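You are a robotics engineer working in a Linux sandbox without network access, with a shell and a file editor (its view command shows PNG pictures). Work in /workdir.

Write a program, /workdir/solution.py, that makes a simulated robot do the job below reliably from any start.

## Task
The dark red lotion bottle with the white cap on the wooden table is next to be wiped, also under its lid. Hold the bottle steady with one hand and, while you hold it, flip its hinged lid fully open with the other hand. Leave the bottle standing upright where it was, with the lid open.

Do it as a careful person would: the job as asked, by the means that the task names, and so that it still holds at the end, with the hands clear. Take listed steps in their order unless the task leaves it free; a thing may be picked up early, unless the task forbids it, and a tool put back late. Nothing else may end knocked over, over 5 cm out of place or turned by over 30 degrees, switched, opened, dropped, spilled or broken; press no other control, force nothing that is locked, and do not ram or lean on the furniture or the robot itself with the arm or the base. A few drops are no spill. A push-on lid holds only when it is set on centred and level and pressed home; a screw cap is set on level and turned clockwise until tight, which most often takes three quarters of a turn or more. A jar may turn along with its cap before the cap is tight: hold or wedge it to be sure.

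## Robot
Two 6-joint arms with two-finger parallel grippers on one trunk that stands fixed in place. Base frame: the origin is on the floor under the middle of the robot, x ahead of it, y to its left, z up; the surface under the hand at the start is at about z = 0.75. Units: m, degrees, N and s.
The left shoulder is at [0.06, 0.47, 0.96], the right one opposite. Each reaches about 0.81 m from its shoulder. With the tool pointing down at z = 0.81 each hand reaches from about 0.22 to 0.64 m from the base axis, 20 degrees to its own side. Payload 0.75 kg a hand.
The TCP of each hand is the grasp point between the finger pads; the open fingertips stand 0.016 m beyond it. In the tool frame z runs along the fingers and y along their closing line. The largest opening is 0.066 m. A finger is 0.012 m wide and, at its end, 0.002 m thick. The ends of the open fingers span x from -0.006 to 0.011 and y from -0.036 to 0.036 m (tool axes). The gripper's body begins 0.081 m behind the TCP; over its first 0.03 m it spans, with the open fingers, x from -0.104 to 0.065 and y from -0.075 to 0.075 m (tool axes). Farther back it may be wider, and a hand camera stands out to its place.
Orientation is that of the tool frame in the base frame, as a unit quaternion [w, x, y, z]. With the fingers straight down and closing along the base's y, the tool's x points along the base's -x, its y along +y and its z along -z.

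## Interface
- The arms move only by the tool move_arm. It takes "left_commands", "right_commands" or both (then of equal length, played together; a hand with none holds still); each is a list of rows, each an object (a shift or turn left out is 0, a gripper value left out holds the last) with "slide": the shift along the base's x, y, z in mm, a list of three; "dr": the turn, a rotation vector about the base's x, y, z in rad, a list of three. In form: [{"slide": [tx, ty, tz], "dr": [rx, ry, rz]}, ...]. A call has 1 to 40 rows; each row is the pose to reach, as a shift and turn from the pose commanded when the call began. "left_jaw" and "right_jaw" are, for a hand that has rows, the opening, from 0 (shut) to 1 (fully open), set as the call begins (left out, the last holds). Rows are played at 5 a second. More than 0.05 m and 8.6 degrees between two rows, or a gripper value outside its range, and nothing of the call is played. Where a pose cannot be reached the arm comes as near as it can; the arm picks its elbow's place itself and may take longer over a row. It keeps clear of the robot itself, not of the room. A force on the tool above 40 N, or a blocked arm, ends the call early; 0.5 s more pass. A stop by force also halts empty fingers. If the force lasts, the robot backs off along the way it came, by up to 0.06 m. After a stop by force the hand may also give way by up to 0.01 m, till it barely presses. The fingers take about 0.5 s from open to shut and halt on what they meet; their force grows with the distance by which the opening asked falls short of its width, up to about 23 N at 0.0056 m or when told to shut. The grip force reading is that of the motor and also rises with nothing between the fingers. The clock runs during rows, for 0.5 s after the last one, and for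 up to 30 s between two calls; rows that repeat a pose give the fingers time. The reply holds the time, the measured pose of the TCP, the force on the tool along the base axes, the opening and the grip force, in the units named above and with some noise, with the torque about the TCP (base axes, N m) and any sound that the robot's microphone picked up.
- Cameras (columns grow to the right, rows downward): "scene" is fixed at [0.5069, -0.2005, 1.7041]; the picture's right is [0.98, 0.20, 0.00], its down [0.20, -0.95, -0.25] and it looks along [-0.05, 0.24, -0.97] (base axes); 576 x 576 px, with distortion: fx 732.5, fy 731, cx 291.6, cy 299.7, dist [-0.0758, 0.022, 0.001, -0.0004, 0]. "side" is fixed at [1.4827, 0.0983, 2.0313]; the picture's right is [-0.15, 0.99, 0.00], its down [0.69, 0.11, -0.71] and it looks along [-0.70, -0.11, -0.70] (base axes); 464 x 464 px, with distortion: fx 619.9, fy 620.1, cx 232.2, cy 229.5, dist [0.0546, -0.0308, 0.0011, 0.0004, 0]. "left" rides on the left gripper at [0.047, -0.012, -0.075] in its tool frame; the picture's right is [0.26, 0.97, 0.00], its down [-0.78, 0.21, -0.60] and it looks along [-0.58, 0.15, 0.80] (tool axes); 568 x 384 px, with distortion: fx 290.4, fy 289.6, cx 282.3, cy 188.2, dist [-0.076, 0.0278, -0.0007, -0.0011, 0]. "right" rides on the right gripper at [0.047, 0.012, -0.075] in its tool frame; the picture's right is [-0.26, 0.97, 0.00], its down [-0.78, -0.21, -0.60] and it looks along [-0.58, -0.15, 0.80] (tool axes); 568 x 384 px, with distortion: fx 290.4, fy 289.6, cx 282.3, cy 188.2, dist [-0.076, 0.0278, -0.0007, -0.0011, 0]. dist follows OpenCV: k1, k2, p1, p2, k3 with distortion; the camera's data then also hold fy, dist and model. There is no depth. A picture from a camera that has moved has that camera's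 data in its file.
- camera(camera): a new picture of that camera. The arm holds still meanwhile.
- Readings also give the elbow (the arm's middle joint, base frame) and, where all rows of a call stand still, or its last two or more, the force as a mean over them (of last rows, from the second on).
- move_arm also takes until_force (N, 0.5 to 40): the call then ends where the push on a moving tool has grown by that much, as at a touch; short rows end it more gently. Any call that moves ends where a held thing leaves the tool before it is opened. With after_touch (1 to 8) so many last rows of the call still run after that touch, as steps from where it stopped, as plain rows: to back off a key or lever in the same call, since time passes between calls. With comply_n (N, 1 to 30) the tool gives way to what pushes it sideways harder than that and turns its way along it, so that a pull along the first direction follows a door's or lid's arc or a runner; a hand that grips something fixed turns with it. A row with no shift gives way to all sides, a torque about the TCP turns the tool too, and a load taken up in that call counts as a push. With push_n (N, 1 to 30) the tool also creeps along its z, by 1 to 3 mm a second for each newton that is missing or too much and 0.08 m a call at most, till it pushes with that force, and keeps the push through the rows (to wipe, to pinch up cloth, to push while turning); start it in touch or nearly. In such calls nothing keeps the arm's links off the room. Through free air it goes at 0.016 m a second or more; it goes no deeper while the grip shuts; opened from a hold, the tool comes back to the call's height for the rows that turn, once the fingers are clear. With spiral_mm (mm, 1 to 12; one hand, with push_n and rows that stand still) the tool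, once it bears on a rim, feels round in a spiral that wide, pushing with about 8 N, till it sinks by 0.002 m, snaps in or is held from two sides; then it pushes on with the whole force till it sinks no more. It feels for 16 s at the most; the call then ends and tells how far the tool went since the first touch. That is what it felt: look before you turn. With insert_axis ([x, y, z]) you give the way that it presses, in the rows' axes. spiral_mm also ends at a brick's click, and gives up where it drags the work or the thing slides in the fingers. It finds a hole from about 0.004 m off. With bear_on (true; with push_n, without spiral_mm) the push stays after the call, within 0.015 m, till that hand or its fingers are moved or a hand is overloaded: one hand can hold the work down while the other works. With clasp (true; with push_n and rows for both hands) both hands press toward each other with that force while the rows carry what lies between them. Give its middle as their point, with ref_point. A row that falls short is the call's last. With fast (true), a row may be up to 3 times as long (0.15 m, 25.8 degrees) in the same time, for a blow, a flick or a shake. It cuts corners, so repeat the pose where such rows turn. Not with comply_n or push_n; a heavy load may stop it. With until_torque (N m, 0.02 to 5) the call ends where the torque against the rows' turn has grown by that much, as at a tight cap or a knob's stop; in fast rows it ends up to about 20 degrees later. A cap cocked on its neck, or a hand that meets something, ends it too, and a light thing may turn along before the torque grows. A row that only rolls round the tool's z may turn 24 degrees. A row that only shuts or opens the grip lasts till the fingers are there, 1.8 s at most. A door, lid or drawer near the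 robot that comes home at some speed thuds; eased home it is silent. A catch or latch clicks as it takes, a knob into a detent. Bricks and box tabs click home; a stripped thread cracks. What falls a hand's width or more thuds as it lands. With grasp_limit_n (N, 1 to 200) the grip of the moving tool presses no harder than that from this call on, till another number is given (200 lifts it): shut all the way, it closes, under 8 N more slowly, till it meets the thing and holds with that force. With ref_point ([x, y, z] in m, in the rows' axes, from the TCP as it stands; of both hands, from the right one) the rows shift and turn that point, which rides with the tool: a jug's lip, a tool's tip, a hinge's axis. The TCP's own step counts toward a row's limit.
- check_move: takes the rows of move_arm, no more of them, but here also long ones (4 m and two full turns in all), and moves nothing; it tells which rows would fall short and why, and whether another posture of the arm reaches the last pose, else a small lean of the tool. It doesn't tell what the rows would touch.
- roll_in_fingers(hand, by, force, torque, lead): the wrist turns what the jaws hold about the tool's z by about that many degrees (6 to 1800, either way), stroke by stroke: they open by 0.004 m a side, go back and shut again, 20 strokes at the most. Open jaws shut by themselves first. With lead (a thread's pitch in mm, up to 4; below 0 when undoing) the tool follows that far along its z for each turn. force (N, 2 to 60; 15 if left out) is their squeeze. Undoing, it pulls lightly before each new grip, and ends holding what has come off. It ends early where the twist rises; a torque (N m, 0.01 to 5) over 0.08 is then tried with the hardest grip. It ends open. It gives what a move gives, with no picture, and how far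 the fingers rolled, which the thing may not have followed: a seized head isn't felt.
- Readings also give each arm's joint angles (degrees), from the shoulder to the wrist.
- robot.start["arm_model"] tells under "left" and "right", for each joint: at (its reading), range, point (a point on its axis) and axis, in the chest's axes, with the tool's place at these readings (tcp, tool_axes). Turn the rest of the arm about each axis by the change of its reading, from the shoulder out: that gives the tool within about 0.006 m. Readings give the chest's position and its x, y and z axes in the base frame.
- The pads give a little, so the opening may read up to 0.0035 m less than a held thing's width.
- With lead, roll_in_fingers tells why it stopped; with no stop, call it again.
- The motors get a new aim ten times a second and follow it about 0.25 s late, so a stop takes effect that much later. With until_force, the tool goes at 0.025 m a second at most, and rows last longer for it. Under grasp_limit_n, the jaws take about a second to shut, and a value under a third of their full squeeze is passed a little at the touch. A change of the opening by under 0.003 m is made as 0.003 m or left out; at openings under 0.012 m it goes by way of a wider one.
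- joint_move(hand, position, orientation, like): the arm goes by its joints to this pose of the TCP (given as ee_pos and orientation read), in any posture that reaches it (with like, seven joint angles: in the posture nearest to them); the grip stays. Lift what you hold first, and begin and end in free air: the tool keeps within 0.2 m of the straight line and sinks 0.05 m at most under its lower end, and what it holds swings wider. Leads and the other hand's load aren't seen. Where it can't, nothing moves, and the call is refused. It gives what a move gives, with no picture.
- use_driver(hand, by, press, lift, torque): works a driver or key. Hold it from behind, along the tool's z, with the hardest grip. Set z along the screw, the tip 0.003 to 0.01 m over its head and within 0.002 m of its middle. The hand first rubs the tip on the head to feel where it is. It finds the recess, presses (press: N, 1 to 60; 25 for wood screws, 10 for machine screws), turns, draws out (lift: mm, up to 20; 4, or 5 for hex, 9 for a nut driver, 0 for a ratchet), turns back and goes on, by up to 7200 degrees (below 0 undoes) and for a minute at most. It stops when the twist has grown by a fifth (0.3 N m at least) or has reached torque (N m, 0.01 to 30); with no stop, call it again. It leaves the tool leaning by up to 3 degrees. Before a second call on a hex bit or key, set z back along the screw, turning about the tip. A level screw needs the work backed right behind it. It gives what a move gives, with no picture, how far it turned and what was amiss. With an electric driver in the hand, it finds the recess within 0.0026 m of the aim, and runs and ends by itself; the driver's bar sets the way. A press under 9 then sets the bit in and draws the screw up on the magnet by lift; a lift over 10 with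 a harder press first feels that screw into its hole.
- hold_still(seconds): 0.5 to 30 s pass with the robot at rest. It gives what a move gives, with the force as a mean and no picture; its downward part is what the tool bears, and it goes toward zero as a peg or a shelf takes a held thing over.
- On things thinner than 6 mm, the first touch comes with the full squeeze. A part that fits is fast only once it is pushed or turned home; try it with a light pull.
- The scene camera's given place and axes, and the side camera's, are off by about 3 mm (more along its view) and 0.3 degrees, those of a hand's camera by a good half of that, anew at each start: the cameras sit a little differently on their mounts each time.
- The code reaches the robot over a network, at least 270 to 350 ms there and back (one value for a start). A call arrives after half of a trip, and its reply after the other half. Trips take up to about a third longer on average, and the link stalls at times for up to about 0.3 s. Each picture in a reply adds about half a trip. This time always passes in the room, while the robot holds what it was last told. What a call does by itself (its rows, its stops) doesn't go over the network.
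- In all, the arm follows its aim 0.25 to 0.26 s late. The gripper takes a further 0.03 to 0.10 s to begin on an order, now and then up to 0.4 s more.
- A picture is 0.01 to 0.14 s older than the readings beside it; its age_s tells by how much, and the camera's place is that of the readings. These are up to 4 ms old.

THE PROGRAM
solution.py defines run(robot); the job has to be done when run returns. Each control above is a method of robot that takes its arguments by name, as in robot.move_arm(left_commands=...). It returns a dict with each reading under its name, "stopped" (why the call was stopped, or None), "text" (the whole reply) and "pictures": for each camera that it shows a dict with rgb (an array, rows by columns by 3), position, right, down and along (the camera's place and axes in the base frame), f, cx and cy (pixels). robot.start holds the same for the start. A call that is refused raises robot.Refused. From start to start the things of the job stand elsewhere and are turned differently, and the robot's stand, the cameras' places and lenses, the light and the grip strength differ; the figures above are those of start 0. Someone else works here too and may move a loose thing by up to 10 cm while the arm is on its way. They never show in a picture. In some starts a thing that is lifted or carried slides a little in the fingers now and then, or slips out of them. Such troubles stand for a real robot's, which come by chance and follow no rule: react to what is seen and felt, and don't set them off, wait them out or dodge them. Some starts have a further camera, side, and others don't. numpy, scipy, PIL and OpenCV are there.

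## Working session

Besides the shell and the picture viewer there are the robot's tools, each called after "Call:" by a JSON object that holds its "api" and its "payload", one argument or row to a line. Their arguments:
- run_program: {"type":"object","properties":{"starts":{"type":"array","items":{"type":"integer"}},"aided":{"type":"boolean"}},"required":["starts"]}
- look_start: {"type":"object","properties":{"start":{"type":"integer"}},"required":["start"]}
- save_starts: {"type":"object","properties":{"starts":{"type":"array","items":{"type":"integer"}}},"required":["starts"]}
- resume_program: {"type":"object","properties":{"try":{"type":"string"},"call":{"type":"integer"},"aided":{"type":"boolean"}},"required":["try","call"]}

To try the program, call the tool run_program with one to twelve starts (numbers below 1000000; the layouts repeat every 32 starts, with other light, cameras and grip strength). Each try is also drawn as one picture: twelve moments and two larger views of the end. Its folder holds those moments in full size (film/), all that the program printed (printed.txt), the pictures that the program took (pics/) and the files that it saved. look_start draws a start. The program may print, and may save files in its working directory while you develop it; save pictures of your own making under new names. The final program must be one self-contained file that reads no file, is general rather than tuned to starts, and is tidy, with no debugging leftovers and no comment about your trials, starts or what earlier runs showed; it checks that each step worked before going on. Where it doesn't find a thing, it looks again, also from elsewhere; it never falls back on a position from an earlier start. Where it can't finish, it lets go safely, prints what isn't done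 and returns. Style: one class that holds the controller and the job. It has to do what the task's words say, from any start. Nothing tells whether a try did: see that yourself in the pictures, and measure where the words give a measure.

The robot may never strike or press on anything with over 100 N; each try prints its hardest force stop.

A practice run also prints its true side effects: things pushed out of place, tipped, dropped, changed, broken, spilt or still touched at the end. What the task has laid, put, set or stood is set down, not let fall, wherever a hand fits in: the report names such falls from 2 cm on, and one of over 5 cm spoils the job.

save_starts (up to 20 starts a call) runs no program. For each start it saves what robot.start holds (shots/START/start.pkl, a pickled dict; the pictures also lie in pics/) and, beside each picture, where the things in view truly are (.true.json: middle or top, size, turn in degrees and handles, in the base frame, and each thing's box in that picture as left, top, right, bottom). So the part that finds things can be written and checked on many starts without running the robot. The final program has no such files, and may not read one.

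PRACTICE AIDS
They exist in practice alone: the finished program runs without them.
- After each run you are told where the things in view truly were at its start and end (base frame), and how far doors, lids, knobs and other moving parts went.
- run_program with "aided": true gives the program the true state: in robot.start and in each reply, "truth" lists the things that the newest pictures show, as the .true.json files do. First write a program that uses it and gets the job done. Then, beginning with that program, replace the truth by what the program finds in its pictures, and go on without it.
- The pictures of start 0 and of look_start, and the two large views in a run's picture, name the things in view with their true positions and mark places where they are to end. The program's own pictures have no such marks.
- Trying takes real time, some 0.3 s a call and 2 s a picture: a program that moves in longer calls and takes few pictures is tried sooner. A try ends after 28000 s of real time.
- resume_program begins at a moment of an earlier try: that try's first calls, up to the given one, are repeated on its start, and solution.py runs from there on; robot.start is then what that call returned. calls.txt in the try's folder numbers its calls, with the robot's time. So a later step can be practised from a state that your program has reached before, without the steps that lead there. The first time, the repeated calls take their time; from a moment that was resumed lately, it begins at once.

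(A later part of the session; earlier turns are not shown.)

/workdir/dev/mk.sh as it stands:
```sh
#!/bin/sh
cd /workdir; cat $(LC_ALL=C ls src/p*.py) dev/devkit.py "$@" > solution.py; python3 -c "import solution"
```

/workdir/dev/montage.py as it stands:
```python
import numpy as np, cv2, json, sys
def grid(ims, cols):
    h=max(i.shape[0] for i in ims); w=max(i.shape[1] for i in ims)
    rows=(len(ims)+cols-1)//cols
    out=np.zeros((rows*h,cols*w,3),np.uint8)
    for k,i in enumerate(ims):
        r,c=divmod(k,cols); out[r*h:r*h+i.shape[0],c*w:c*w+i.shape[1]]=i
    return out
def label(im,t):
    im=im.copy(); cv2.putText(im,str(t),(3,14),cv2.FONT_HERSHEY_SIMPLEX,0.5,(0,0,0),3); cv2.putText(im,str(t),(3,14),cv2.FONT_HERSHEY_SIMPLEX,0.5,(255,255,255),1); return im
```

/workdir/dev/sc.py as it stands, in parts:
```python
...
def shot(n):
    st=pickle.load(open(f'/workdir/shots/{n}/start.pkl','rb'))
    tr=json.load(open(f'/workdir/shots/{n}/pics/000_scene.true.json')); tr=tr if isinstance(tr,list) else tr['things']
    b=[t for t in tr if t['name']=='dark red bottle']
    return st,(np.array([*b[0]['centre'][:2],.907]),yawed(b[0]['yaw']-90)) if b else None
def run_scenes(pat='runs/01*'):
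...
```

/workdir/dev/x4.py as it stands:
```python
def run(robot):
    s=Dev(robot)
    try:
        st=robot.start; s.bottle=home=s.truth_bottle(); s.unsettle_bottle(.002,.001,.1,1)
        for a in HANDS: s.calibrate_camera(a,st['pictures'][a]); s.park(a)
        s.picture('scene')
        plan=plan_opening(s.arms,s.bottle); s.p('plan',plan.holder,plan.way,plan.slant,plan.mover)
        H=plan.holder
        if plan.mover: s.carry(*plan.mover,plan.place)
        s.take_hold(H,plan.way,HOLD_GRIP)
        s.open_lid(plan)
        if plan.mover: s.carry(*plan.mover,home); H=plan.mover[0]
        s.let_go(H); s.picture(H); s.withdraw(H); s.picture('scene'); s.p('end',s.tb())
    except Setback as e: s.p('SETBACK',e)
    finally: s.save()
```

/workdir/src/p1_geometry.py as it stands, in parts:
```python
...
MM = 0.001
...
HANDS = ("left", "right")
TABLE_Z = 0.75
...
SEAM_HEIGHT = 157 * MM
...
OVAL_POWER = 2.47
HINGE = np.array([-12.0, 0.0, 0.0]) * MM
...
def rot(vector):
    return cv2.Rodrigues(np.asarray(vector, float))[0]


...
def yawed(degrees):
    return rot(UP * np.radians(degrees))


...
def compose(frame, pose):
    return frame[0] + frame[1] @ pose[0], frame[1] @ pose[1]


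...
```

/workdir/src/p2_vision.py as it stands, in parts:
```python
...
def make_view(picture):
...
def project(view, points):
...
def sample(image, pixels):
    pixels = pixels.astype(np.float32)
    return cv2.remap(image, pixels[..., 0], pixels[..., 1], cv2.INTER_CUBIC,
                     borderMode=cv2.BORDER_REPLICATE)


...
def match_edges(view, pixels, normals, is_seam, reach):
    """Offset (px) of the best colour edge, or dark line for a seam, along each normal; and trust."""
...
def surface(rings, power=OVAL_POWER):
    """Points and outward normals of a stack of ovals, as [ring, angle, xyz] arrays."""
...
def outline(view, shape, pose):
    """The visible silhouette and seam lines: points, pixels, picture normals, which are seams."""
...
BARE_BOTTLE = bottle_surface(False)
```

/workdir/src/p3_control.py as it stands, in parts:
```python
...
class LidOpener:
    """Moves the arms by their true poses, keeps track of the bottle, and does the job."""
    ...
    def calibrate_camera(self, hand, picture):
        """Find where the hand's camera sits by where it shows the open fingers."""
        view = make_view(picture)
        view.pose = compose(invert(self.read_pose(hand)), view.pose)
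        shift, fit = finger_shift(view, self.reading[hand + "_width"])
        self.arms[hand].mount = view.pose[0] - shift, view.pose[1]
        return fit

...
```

```bash
cd /workdir && cp -r src src_v1 && cat > src/p2a_above.py <<'EOF'
# ---------------------------------------------------------------- the bottle from above

def oval(depth, width, z, power=OVAL_POWER):
    """Points round a level oval, given in mm, and their outward normals."""
    points, normals = surface([[z, depth, width], [z + 1, depth, width]], power)
    return points[0], normals[0]


MOUTH = oval(8.3, 8.3, 0.5, 2)
SHUT_TOP = [oval(10.9, 16.4, 9.3)]
OPEN_TOP = [oval(11.75, 17.3, 0.5), (MOUTH[0], -MOUTH[1])]
LID_LINES = [oval(11.47, 16.69, 0), oval(7.78, 7.78, 2, 2)]


def shade(view, points):
    """Log brightness of the picture at a [row, column, xyz] array of points."""
    return sample(view.log, project(view, points)).mean(2)


def match_top(view, rings, centre, span, grain, yaws):
    """Where level rings, lighter inside than outside, fit best within `span` of `centre`:
    up to five (score, position, yaw), the best first."""
    steps = np.arange(-span, span, grain)
    plane = centre + np.stack(np.broadcast_arrays(steps[None], steps[:, None], 0.0), -1)
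    slopes = np.array(np.gradient(shade(view, plane), grain / MM))[::-1]
    slopes /= np.hypot(*slopes) + 0.04
    half = int(0.02 / grain)
    scores = []
    for yaw in yaws:
        points, normals = (np.vstack(part) @ yawed(yaw).T for part in zip(*rings))
        kernels = np.zeros((2, 2 * half + 1, 2 * half + 1), np.float32)
        columns, rows = np.round(points[:, :2].T / grain).astype(int) + half
        np.add.at(kernels, (slice(None), rows, columns), -normals[:, :2].T / len(points))
        scores.append(sum(cv2.filter2D(s, -1, kernel) for s, kernel in zip(slopes, kernels)))
    score, turn = np.max(scores, 0), np.argmax(scores, 0)
    peaks = np.argwhere(score == cv2.dilate(score, np.ones((half, half), np.uint8)))
    return sorted(((float(score[r, c]), plane[r, c], yaws[turn[r, c]]) for r, c in peaks),
                  key=lambda item: -item[0])[:5]


def body_support(view, pose):
    """How well the outline of a bottle body at this pose lies on edges (0..1)."""
    _, pixels, normals, is_seam = outline(view, BARE_BOTTLE, pose)
    if len(pixels) < 30:
        return 0.0
    return match_edges(view, pixels, normals, is_seam, 2)[1][~is_seam].mean()


def mouth_darkness(view, pose):
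    """How much darker the middle of the top is than its two ends."""
    spots = np.array([[(x, y + middle, 0.5) for x in (-3, 0, 3) for y in (-1, 1)]
                      for middle in (-12, -3, 3, 12)]) * MM
    return shade(view, spots @ pose[1].T + pose[0]).mean(1) @ [0.5, -0.5, -0.5, 0.5]


def tab_contrast(view, bottle):
    """How much the place of the thumb tab differs in colour from the lid's rim on both sides."""
    from_above = view.pose[0][2] > bottle[0][2]
    section = ([(13.3, 3.3), (13.8, 3.3), (14.3, 3.3)] if from_above
               else [(13.9, 0.7), (14.6, 0.7), (14.9, 1.3)])
    along = [[-10.6, -9.6, -8.6], [-5.6, -4.5, -3.4], [3.4, 4.5, 5.6], [8.6, 9.6, 10.6]]
    points = np.array([[(x - 0.0042 * abs(y) ** OVAL_POWER, y, z) for y in part for x, z in section]
                       for part in along]) * MM
    colours = np.exp(sample(view.log, project(view, points @ bottle[1].T + bottle[0]))).mean(1)
    return float(np.linalg.norm([-0.5, 0.5, 0.5, -0.5] @ colours) / colours.mean())


def lid_rim_score(view, bottle, angle):
    """How much the opened lid's rim and plug show as light lines where this angle puts them."""
    turn = rot([0, -np.radians(angle), 0])
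    position, axes = compose(bottle, (HINGE - turn @ HINGE, turn))
    points, normals = (np.vstack(part) for part in zip(*LID_LINES))
    across = np.array([-1.6, 0, 1.6])[:, None, None] * MM * normals
    inner, line, outer = shade(view, (points + across) @ axes.T + position)
    return np.tanh((line - (inner + outer) / 2) / 0.12).mean()


def tops(view, centre, span):
    """Everything within `span` of `centre` that looks like the bottle's top, shut or open."""
    level = TABLE_Z + SEAM_HEIGHT
    for is_open, rings in ((False, SHUT_TOP), (True, OPEN_TOP)):
        middle = np.r_[centre[:2], level + rings[0][0][0, 2]]
        for _, position, yaw in match_top(view, rings, middle, span, MM, np.arange(0, 180, 12)):
            score, position, yaw = match_top(view, rings, position, 0.024, MM / 3,
                                             yaw + np.arange(-12, 13, 2))[0]
            pose = np.r_[position[:2], level], yawed(yaw)
            yield SimpleNamespace(score=score, support=body_support(view, pose), pose=pose,
                                  is_open=is_open, dark=mouth_darkness(view, pose))
EOF
sed -i 's/^HINGE = .*/HINGE = np.array([-11.85, 0.0, -1.3]) * MM/' src/p1_geometry.py
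sh dev/mk.sh dev/x4.py
cat > dev/sc10.py <<'EOF'
from sc import *
from multiprocessing import Pool
cv2.setNumThreads(1)
D=[(f's{n}','free',shot(n)[0]['pictures']['scene'],shot(n)[1],0) for n in range(40)]
for n in range(0,40):
    st,B=shot(n)
    for h in HANDS: D.append((f's{n}{h[0]}','hand',st['pictures'][h],B,0))
for run,i,n,pic,B,lid in run_scenes('runs/01[23]*'): D.append((run[5:]+':%d'%i,'free' if i in(3,n-1) else 'held',pic,B,lid))
def f(d):
    name,kind,pic,B,lid=d; v=make_view(pic); return name,kind,B,lid,list(tops(v,np.array([.54,0.]),.26)),project(v,B[0])
if __name__=='__main__':
    pickle.dump(Pool(2).map(f,D),open('v/tops.pkl','wb'))
EOF
time python3 dev/sc10.py
cat > dev/sc11.py <<'EOF'
from sc import *
R=pickle.load(open('v/tops.pkl','rb')); np.set_printoptions(precision=2)
for kind in ('free','held','hand'):
  for op in (False,True):
    rows=[];far=[];other=[]
    for name,k,B,lid,T,px in R:
        if k!=kind or (lid>20)!=op: continue
        lim=.04 if kind=='hand' else .014
        g=[t for t in T if np.linalg.norm(t.pose[0]-B[0])<lim]
        a=[t for t in g if t.is_open==op]; b=[t for t in g if t.is_open!=op]
        t=max(a,key=lambda t:t.score) if a else None
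        rows.append((t.score,t.support,t.dark) if t else (0,0,0))
        if t is None or t.score<.7: print('   low',name,lid,rows[-1] and np.array(rows[-1]),px)
        if b: t=max(b,key=lambda t:t.score); other.append((t.score,t.support,t.dark))
        far+=[(t.score,t.support,t.dark,t.is_open) for t in T if np.linalg.norm(t.pose[0]-B[0])>=lim]
    if not rows: continue
    rows=np.array(rows); ok=rows[:,0]>0
    print(kind,op,len(rows),'true min/5/50/max',np.percentile(rows[ok],[0,5,50,100],axis=0).T.tolist().__repr__()[:0],np.percentile(rows[ok],[0,5,50,100],axis=0).T.ravel())
    print('   other template',np.percentile(other,[0,50,100],axis=0).T.ravel())
    far=np.array(far); print('   far top',far[np.argsort(-far[:,0]-.3*far[:,1])[:4]].ravel())
EOF
python3 dev/sc11.py
```

```text
free False 60 true min/5/50/max  [ 0.78  0.80  0.83  0.86  0.64  0.77  0.89  1.00 -0.06 -0.03  0.00  0.01]
   other template [ 0.36  0.40  0.44  0.71  0.92  1.00 -0.01  0.01  0.02]
   far top [ 0.62  0.63 -0.03  0.00  0.61  0.63  0.08  0.00  0.62  0.58  0.00  0.00  0.57  0.74 -0.31  0.00]
free True 20 true min/5/50/max  [ 0.76  0.82  0.85  0.87  0.81  0.82  0.89  1.00  0.93  0.97  1.32  1.87]
   other template [ 0.62  0.74  0.78  0.66  0.80  1.00  0.79  1.39  1.88]
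   far top [ 0.64  0.59 -0.13  0.00  0.61  0.67 -0.18  0.00  0.59  0.64 -0.04  0.00  0.59  0.63 -0.03  0.00]
   low 013_start47:39 150.0 [ 0  0  0] [ 181.24  402.07]
   low 013_start48:31 102.4 [ 0.67  0.70  0.78] [ 412.42  448.48]
held True 40 true min/5/50/max  [ 0.67  0.74  0.84  0.89  0.55  0.59  0.76  0.90  0.78  0.83  1.50  1.87]
   other template [ 0.52  0.74  0.81  0.53  0.73  0.90  0.82  1.54  1.87]
   far top [ 0.67  0.52 -0.09  0.00  0.65  0.52 -0.10  0.00  0.65  0.50 -0.14  0.00  0.58  0.71 -0.17  0.00]
   low s1l 0 [ 0  0  0] [ 148.24  202.62]
   low s1r 0 [ 0  0  0] [ 497.08  190.97]
   low s2l 0 [ 0.60  0.70 -0.85] [ 153.48  183.31]
   low s2r 0 [ 0  0  0] [ 493.09  192.96]
   low s3l 0 [ 0  0  0] [ 117.75  205.05]
   low s3r 0 [ 0  0  0] [ 567.62  117.08]
   low s4l 0 [ 0  0  0] [  88.68  241.67]
   low s5l 0 [ 0  0  0] [ 117.89  227.04]
   low s5r 0 [ 0.55  0.35 -0.62] [ 538.70  203.56]
   low s6l 0 [ 0  0  0] [ 148.43  182.97]
   low s6r 0 [ 0  0  0] [ 479.29  194.02]
   low s7l 0 [ 0  0  0] [ 101.36  273.23]
   low s8l 0 [ 0  0  0] [ 131.65  265.53]
   low s8r 0 [ 0  0  0] [ 470.83  252.90]
   low s9l 0 [ 0  0  0] [  81.97  246.27]
   low s9r 0 [ 0.63  0.63 -0.08] [ 393.12  248.49]
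   low s10l 0 [ 0  0  0] [ 125.58  154.91]
   low s10r 0 [ 0  0  0] [ 492.65  176.50]
   low s11l 0 [ 0  0  0] [ 123.91  205.52]
   low s11r 0 [ 0  0  0] [ 493.90  204.32]
   low s12l 0 [ 0  0  0] [ 123.72  219.29]
   low s12r 0 [ 0.60  0.13 -0.22] [ 499.98  225.75]
   low s13l 0 [ 0  0  0] [  86.35  217.44]
   low s13r 0 [ 0  0  0] [ 508.40  186.99]
   low s14l 0 [ 0  0  0] [  61.67  224.33]
   low s14r 0 [ 0  0  0] [ 493.59  197.04]
   low s15l 0 [ 0  0  0] [  87.19  258.78]
   low s15r 0 [ 0.65  0.37 -0.42] [ 419.06  252.35]
   low s17l 0 [ 0  0  0] [ 155.33  179.96]
   low s17r 0 [ 0  0  0] [ 476.84  195.64]
   low s18l 0 [ 0  0  0] [  80.02  221.41]
   low s18r 0 [ 0  0  0] [ 488.62  222.54]
   low s19r 0 [ 0  0  0] [ 448.18  241.78]
   low s20l 0 [ 0  0  0] [  74.15  225.72]
   low s21l 0 [ 0  0  0] [ 141.74  207.52]
   low s21r 0 [ 0  0  0] [ 437.40  215.91]
   low s22l 0 [ 0  0  0] [  73.51  191.26]
   low s22r 0 [ 0.56  0.28 -0.15] [ 453.95  235.45]
   low s23l 0 [ 0  0  0] [ 107.07  247.68]
   low s23r 0 [ 0  0  0] [ 483.39  225.95]
   low s24r 0 [ 0.69  0.19 -0.46] [ 497.98  230.65]
   low s25l 0 [ 0.58  0.47 -0.68] [ 144.25  209.17]
   low s25r 0 [ 0  0  0] [ 498.97  216.57]
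   low s26l 0 [ 0  0  0] [ 115.70  139.02]
   low s26r 0 [ 0  0  0] [ 482.04  201.53]
   low s27r 0 [ 0  0  0] [ 466.78  219.02]
   low s28r 0 [ 0  0  0] [ 485.99  246.93]
   low s29l 0 [ 0  0  0] [ 122.47  215.12]
   low s29r 0 [ 0  0  0] [ 415.62  196.47]
   low s30l 0 [ 0  0  0] [  50.92  270.52]
   low s31l 0 [ 0  0  0] [  85.61  267.95]
   low s31r 0 [ 0  0  0] [ 431.56  248.95]
   low s32l 0 [ 0  0  0] [  81.86  268.83]
   low s32r 0 [ 0  0  0] [ 482.54  221.94]
   low s33l 0 [ 0  0  0] [ 153.07  191.38]
   low s33r 0 [ 0  0  0] [ 427.57  217.93]
   low s34l 0 [ 0  0  0] [  85.11  178.98]
   low s34r 0 [ 0  0  0] [ 427.67  203.99]
   low s35l 0 [ 0  0  0] [  68.08  182.97]
   low s35r 0 [ 0  0  0] [ 431.14  182.97]
   low s36l 0 [ 0  0  0] [  90.74  242.12]
   low s36r 0 [ 0  0  0] [ 459.22  216.42]
   low s37l 0 [ 0  0  0] [ 113.30  178.20]
   low s37r 0 [ 0.60  0.11  0.37] [ 546.10  201.66]
   low s38l 0 [ 0  0  0] [-71.89  35.66]
   low s38r 0 [ 0  0  0] [ 471.81  185.93]
   low s39l 0 [ 0  0  0] [ 121.83  264.50]
   low s39r 0 [ 0  0  0] [ 465.58  266.52]
hand False 80 true min/5/50/max  [ 0.55  0.56  0.71  0.80  0.11  0.13  0.70  1.00 -0.85 -0.68 -0.20  0.37]
   other template [ 0.32  0.34  0.45  0.24  0.57  0.92 -0.01  0.01  0.60]
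   far top [ 0.65  0.68 -0.15  0.00  0.66  0.55 -0.30  0.00  0.70  0.37 -0.33  0.00  0.65  0.52 -0.39  0.00]
real	3m27.652s
user	5m11.885s
sys	0m4.560s
```

```bash
cd /workdir && cat > dev/sc12.py <<'EOF'
from sc import *
ims=[]
for n in (1,4,7,9,14,18,21,30,33,37,23,26):
    st,B=shot(n); h='left' if n%2 else 'right'; ims.append(label(cv2.resize(st['pictures'][h]['rgb'][:,:,::-1],None,fx=.7,fy=.7,interpolation=cv2.INTER_AREA),f'{n}{h}'))
cv2.imwrite('v/a.png',grid(ims,3))
EOF
python3 dev/sc12.py
```

```text
(no output)
```

View /workdir/v/a.png

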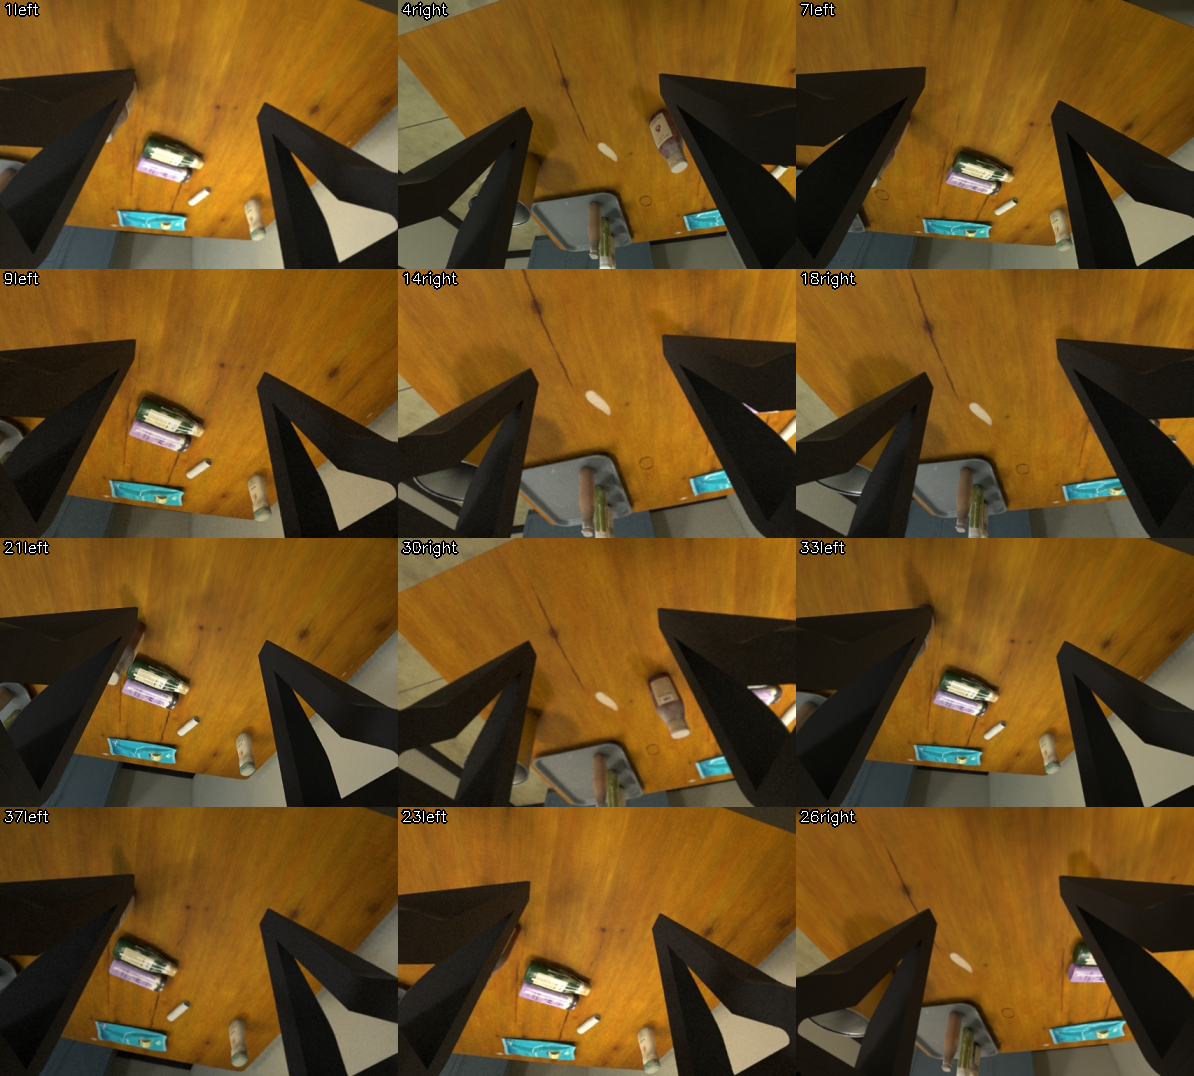

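```bash
cd /workdir && cat > dev/t1.py <<'EOF'
from sc import *
R=pickle.load(open('v/tops.pkl','rb')); np.set_printoptions(precision=2)
far=np.array([(t.score,t.support,t.dark) for name,k,B,lid,T,px in R if k!='hand' for t in T if t.is_open and np.linalg.norm(t.pose[0]-B[0])>.014])
print(far[np.argsort(-far[:,0])[:6]]); f=far[far[:,2]>.4]; print(f[np.argsort(-f[:,0])[:6]])
fits=[];zs=[]
for n in range(40):
    st,B=shot(n); s=LidOpener(SimpleNamespace(start=st))
    for h in HANDS: fits.append(s.calibrate_camera(h,st['pictures'][h])); zs.append(st[h+'_ee_pos'])
print(np.percentile(fits,[0,5,50,100]),np.min(zs,0),np.max(zs,0))
print(s.arms['left'].chain.limits, s.arms['left'].chain.wrist)
EOF
python3 dev/t1.py
```

```text
[[ 0.52  0.40  0.32]
 [ 0.50  0.57  0.46]
 [ 0.50  0.39  0.69]
 [ 0.50  0.65  0.46]
 [ 0.50  0.54  0.64]
 [ 0.47  0.49  0.37]]
[[ 0.50  0.57  0.46]
 [ 0.50  0.39  0.69]
 [ 0.50  0.65  0.46]
 [ 0.50  0.54  0.64]
 [ 0.46  0.18  0.84]
 [ 0.46  0.55  0.57]]
[ 0.91  0.92  0.98  0.99] [ 0.26 -0.28  1.04] [ 0.43  0.31  1.14]
[[-175.00  175.00]
 [-104.00   70.00]
 [   2.00  178.00]
 [-175.00  175.00]
 [-105.00  126.00]
 [-175.00  175.00]] [-0.00  0.00 -0.20]
```

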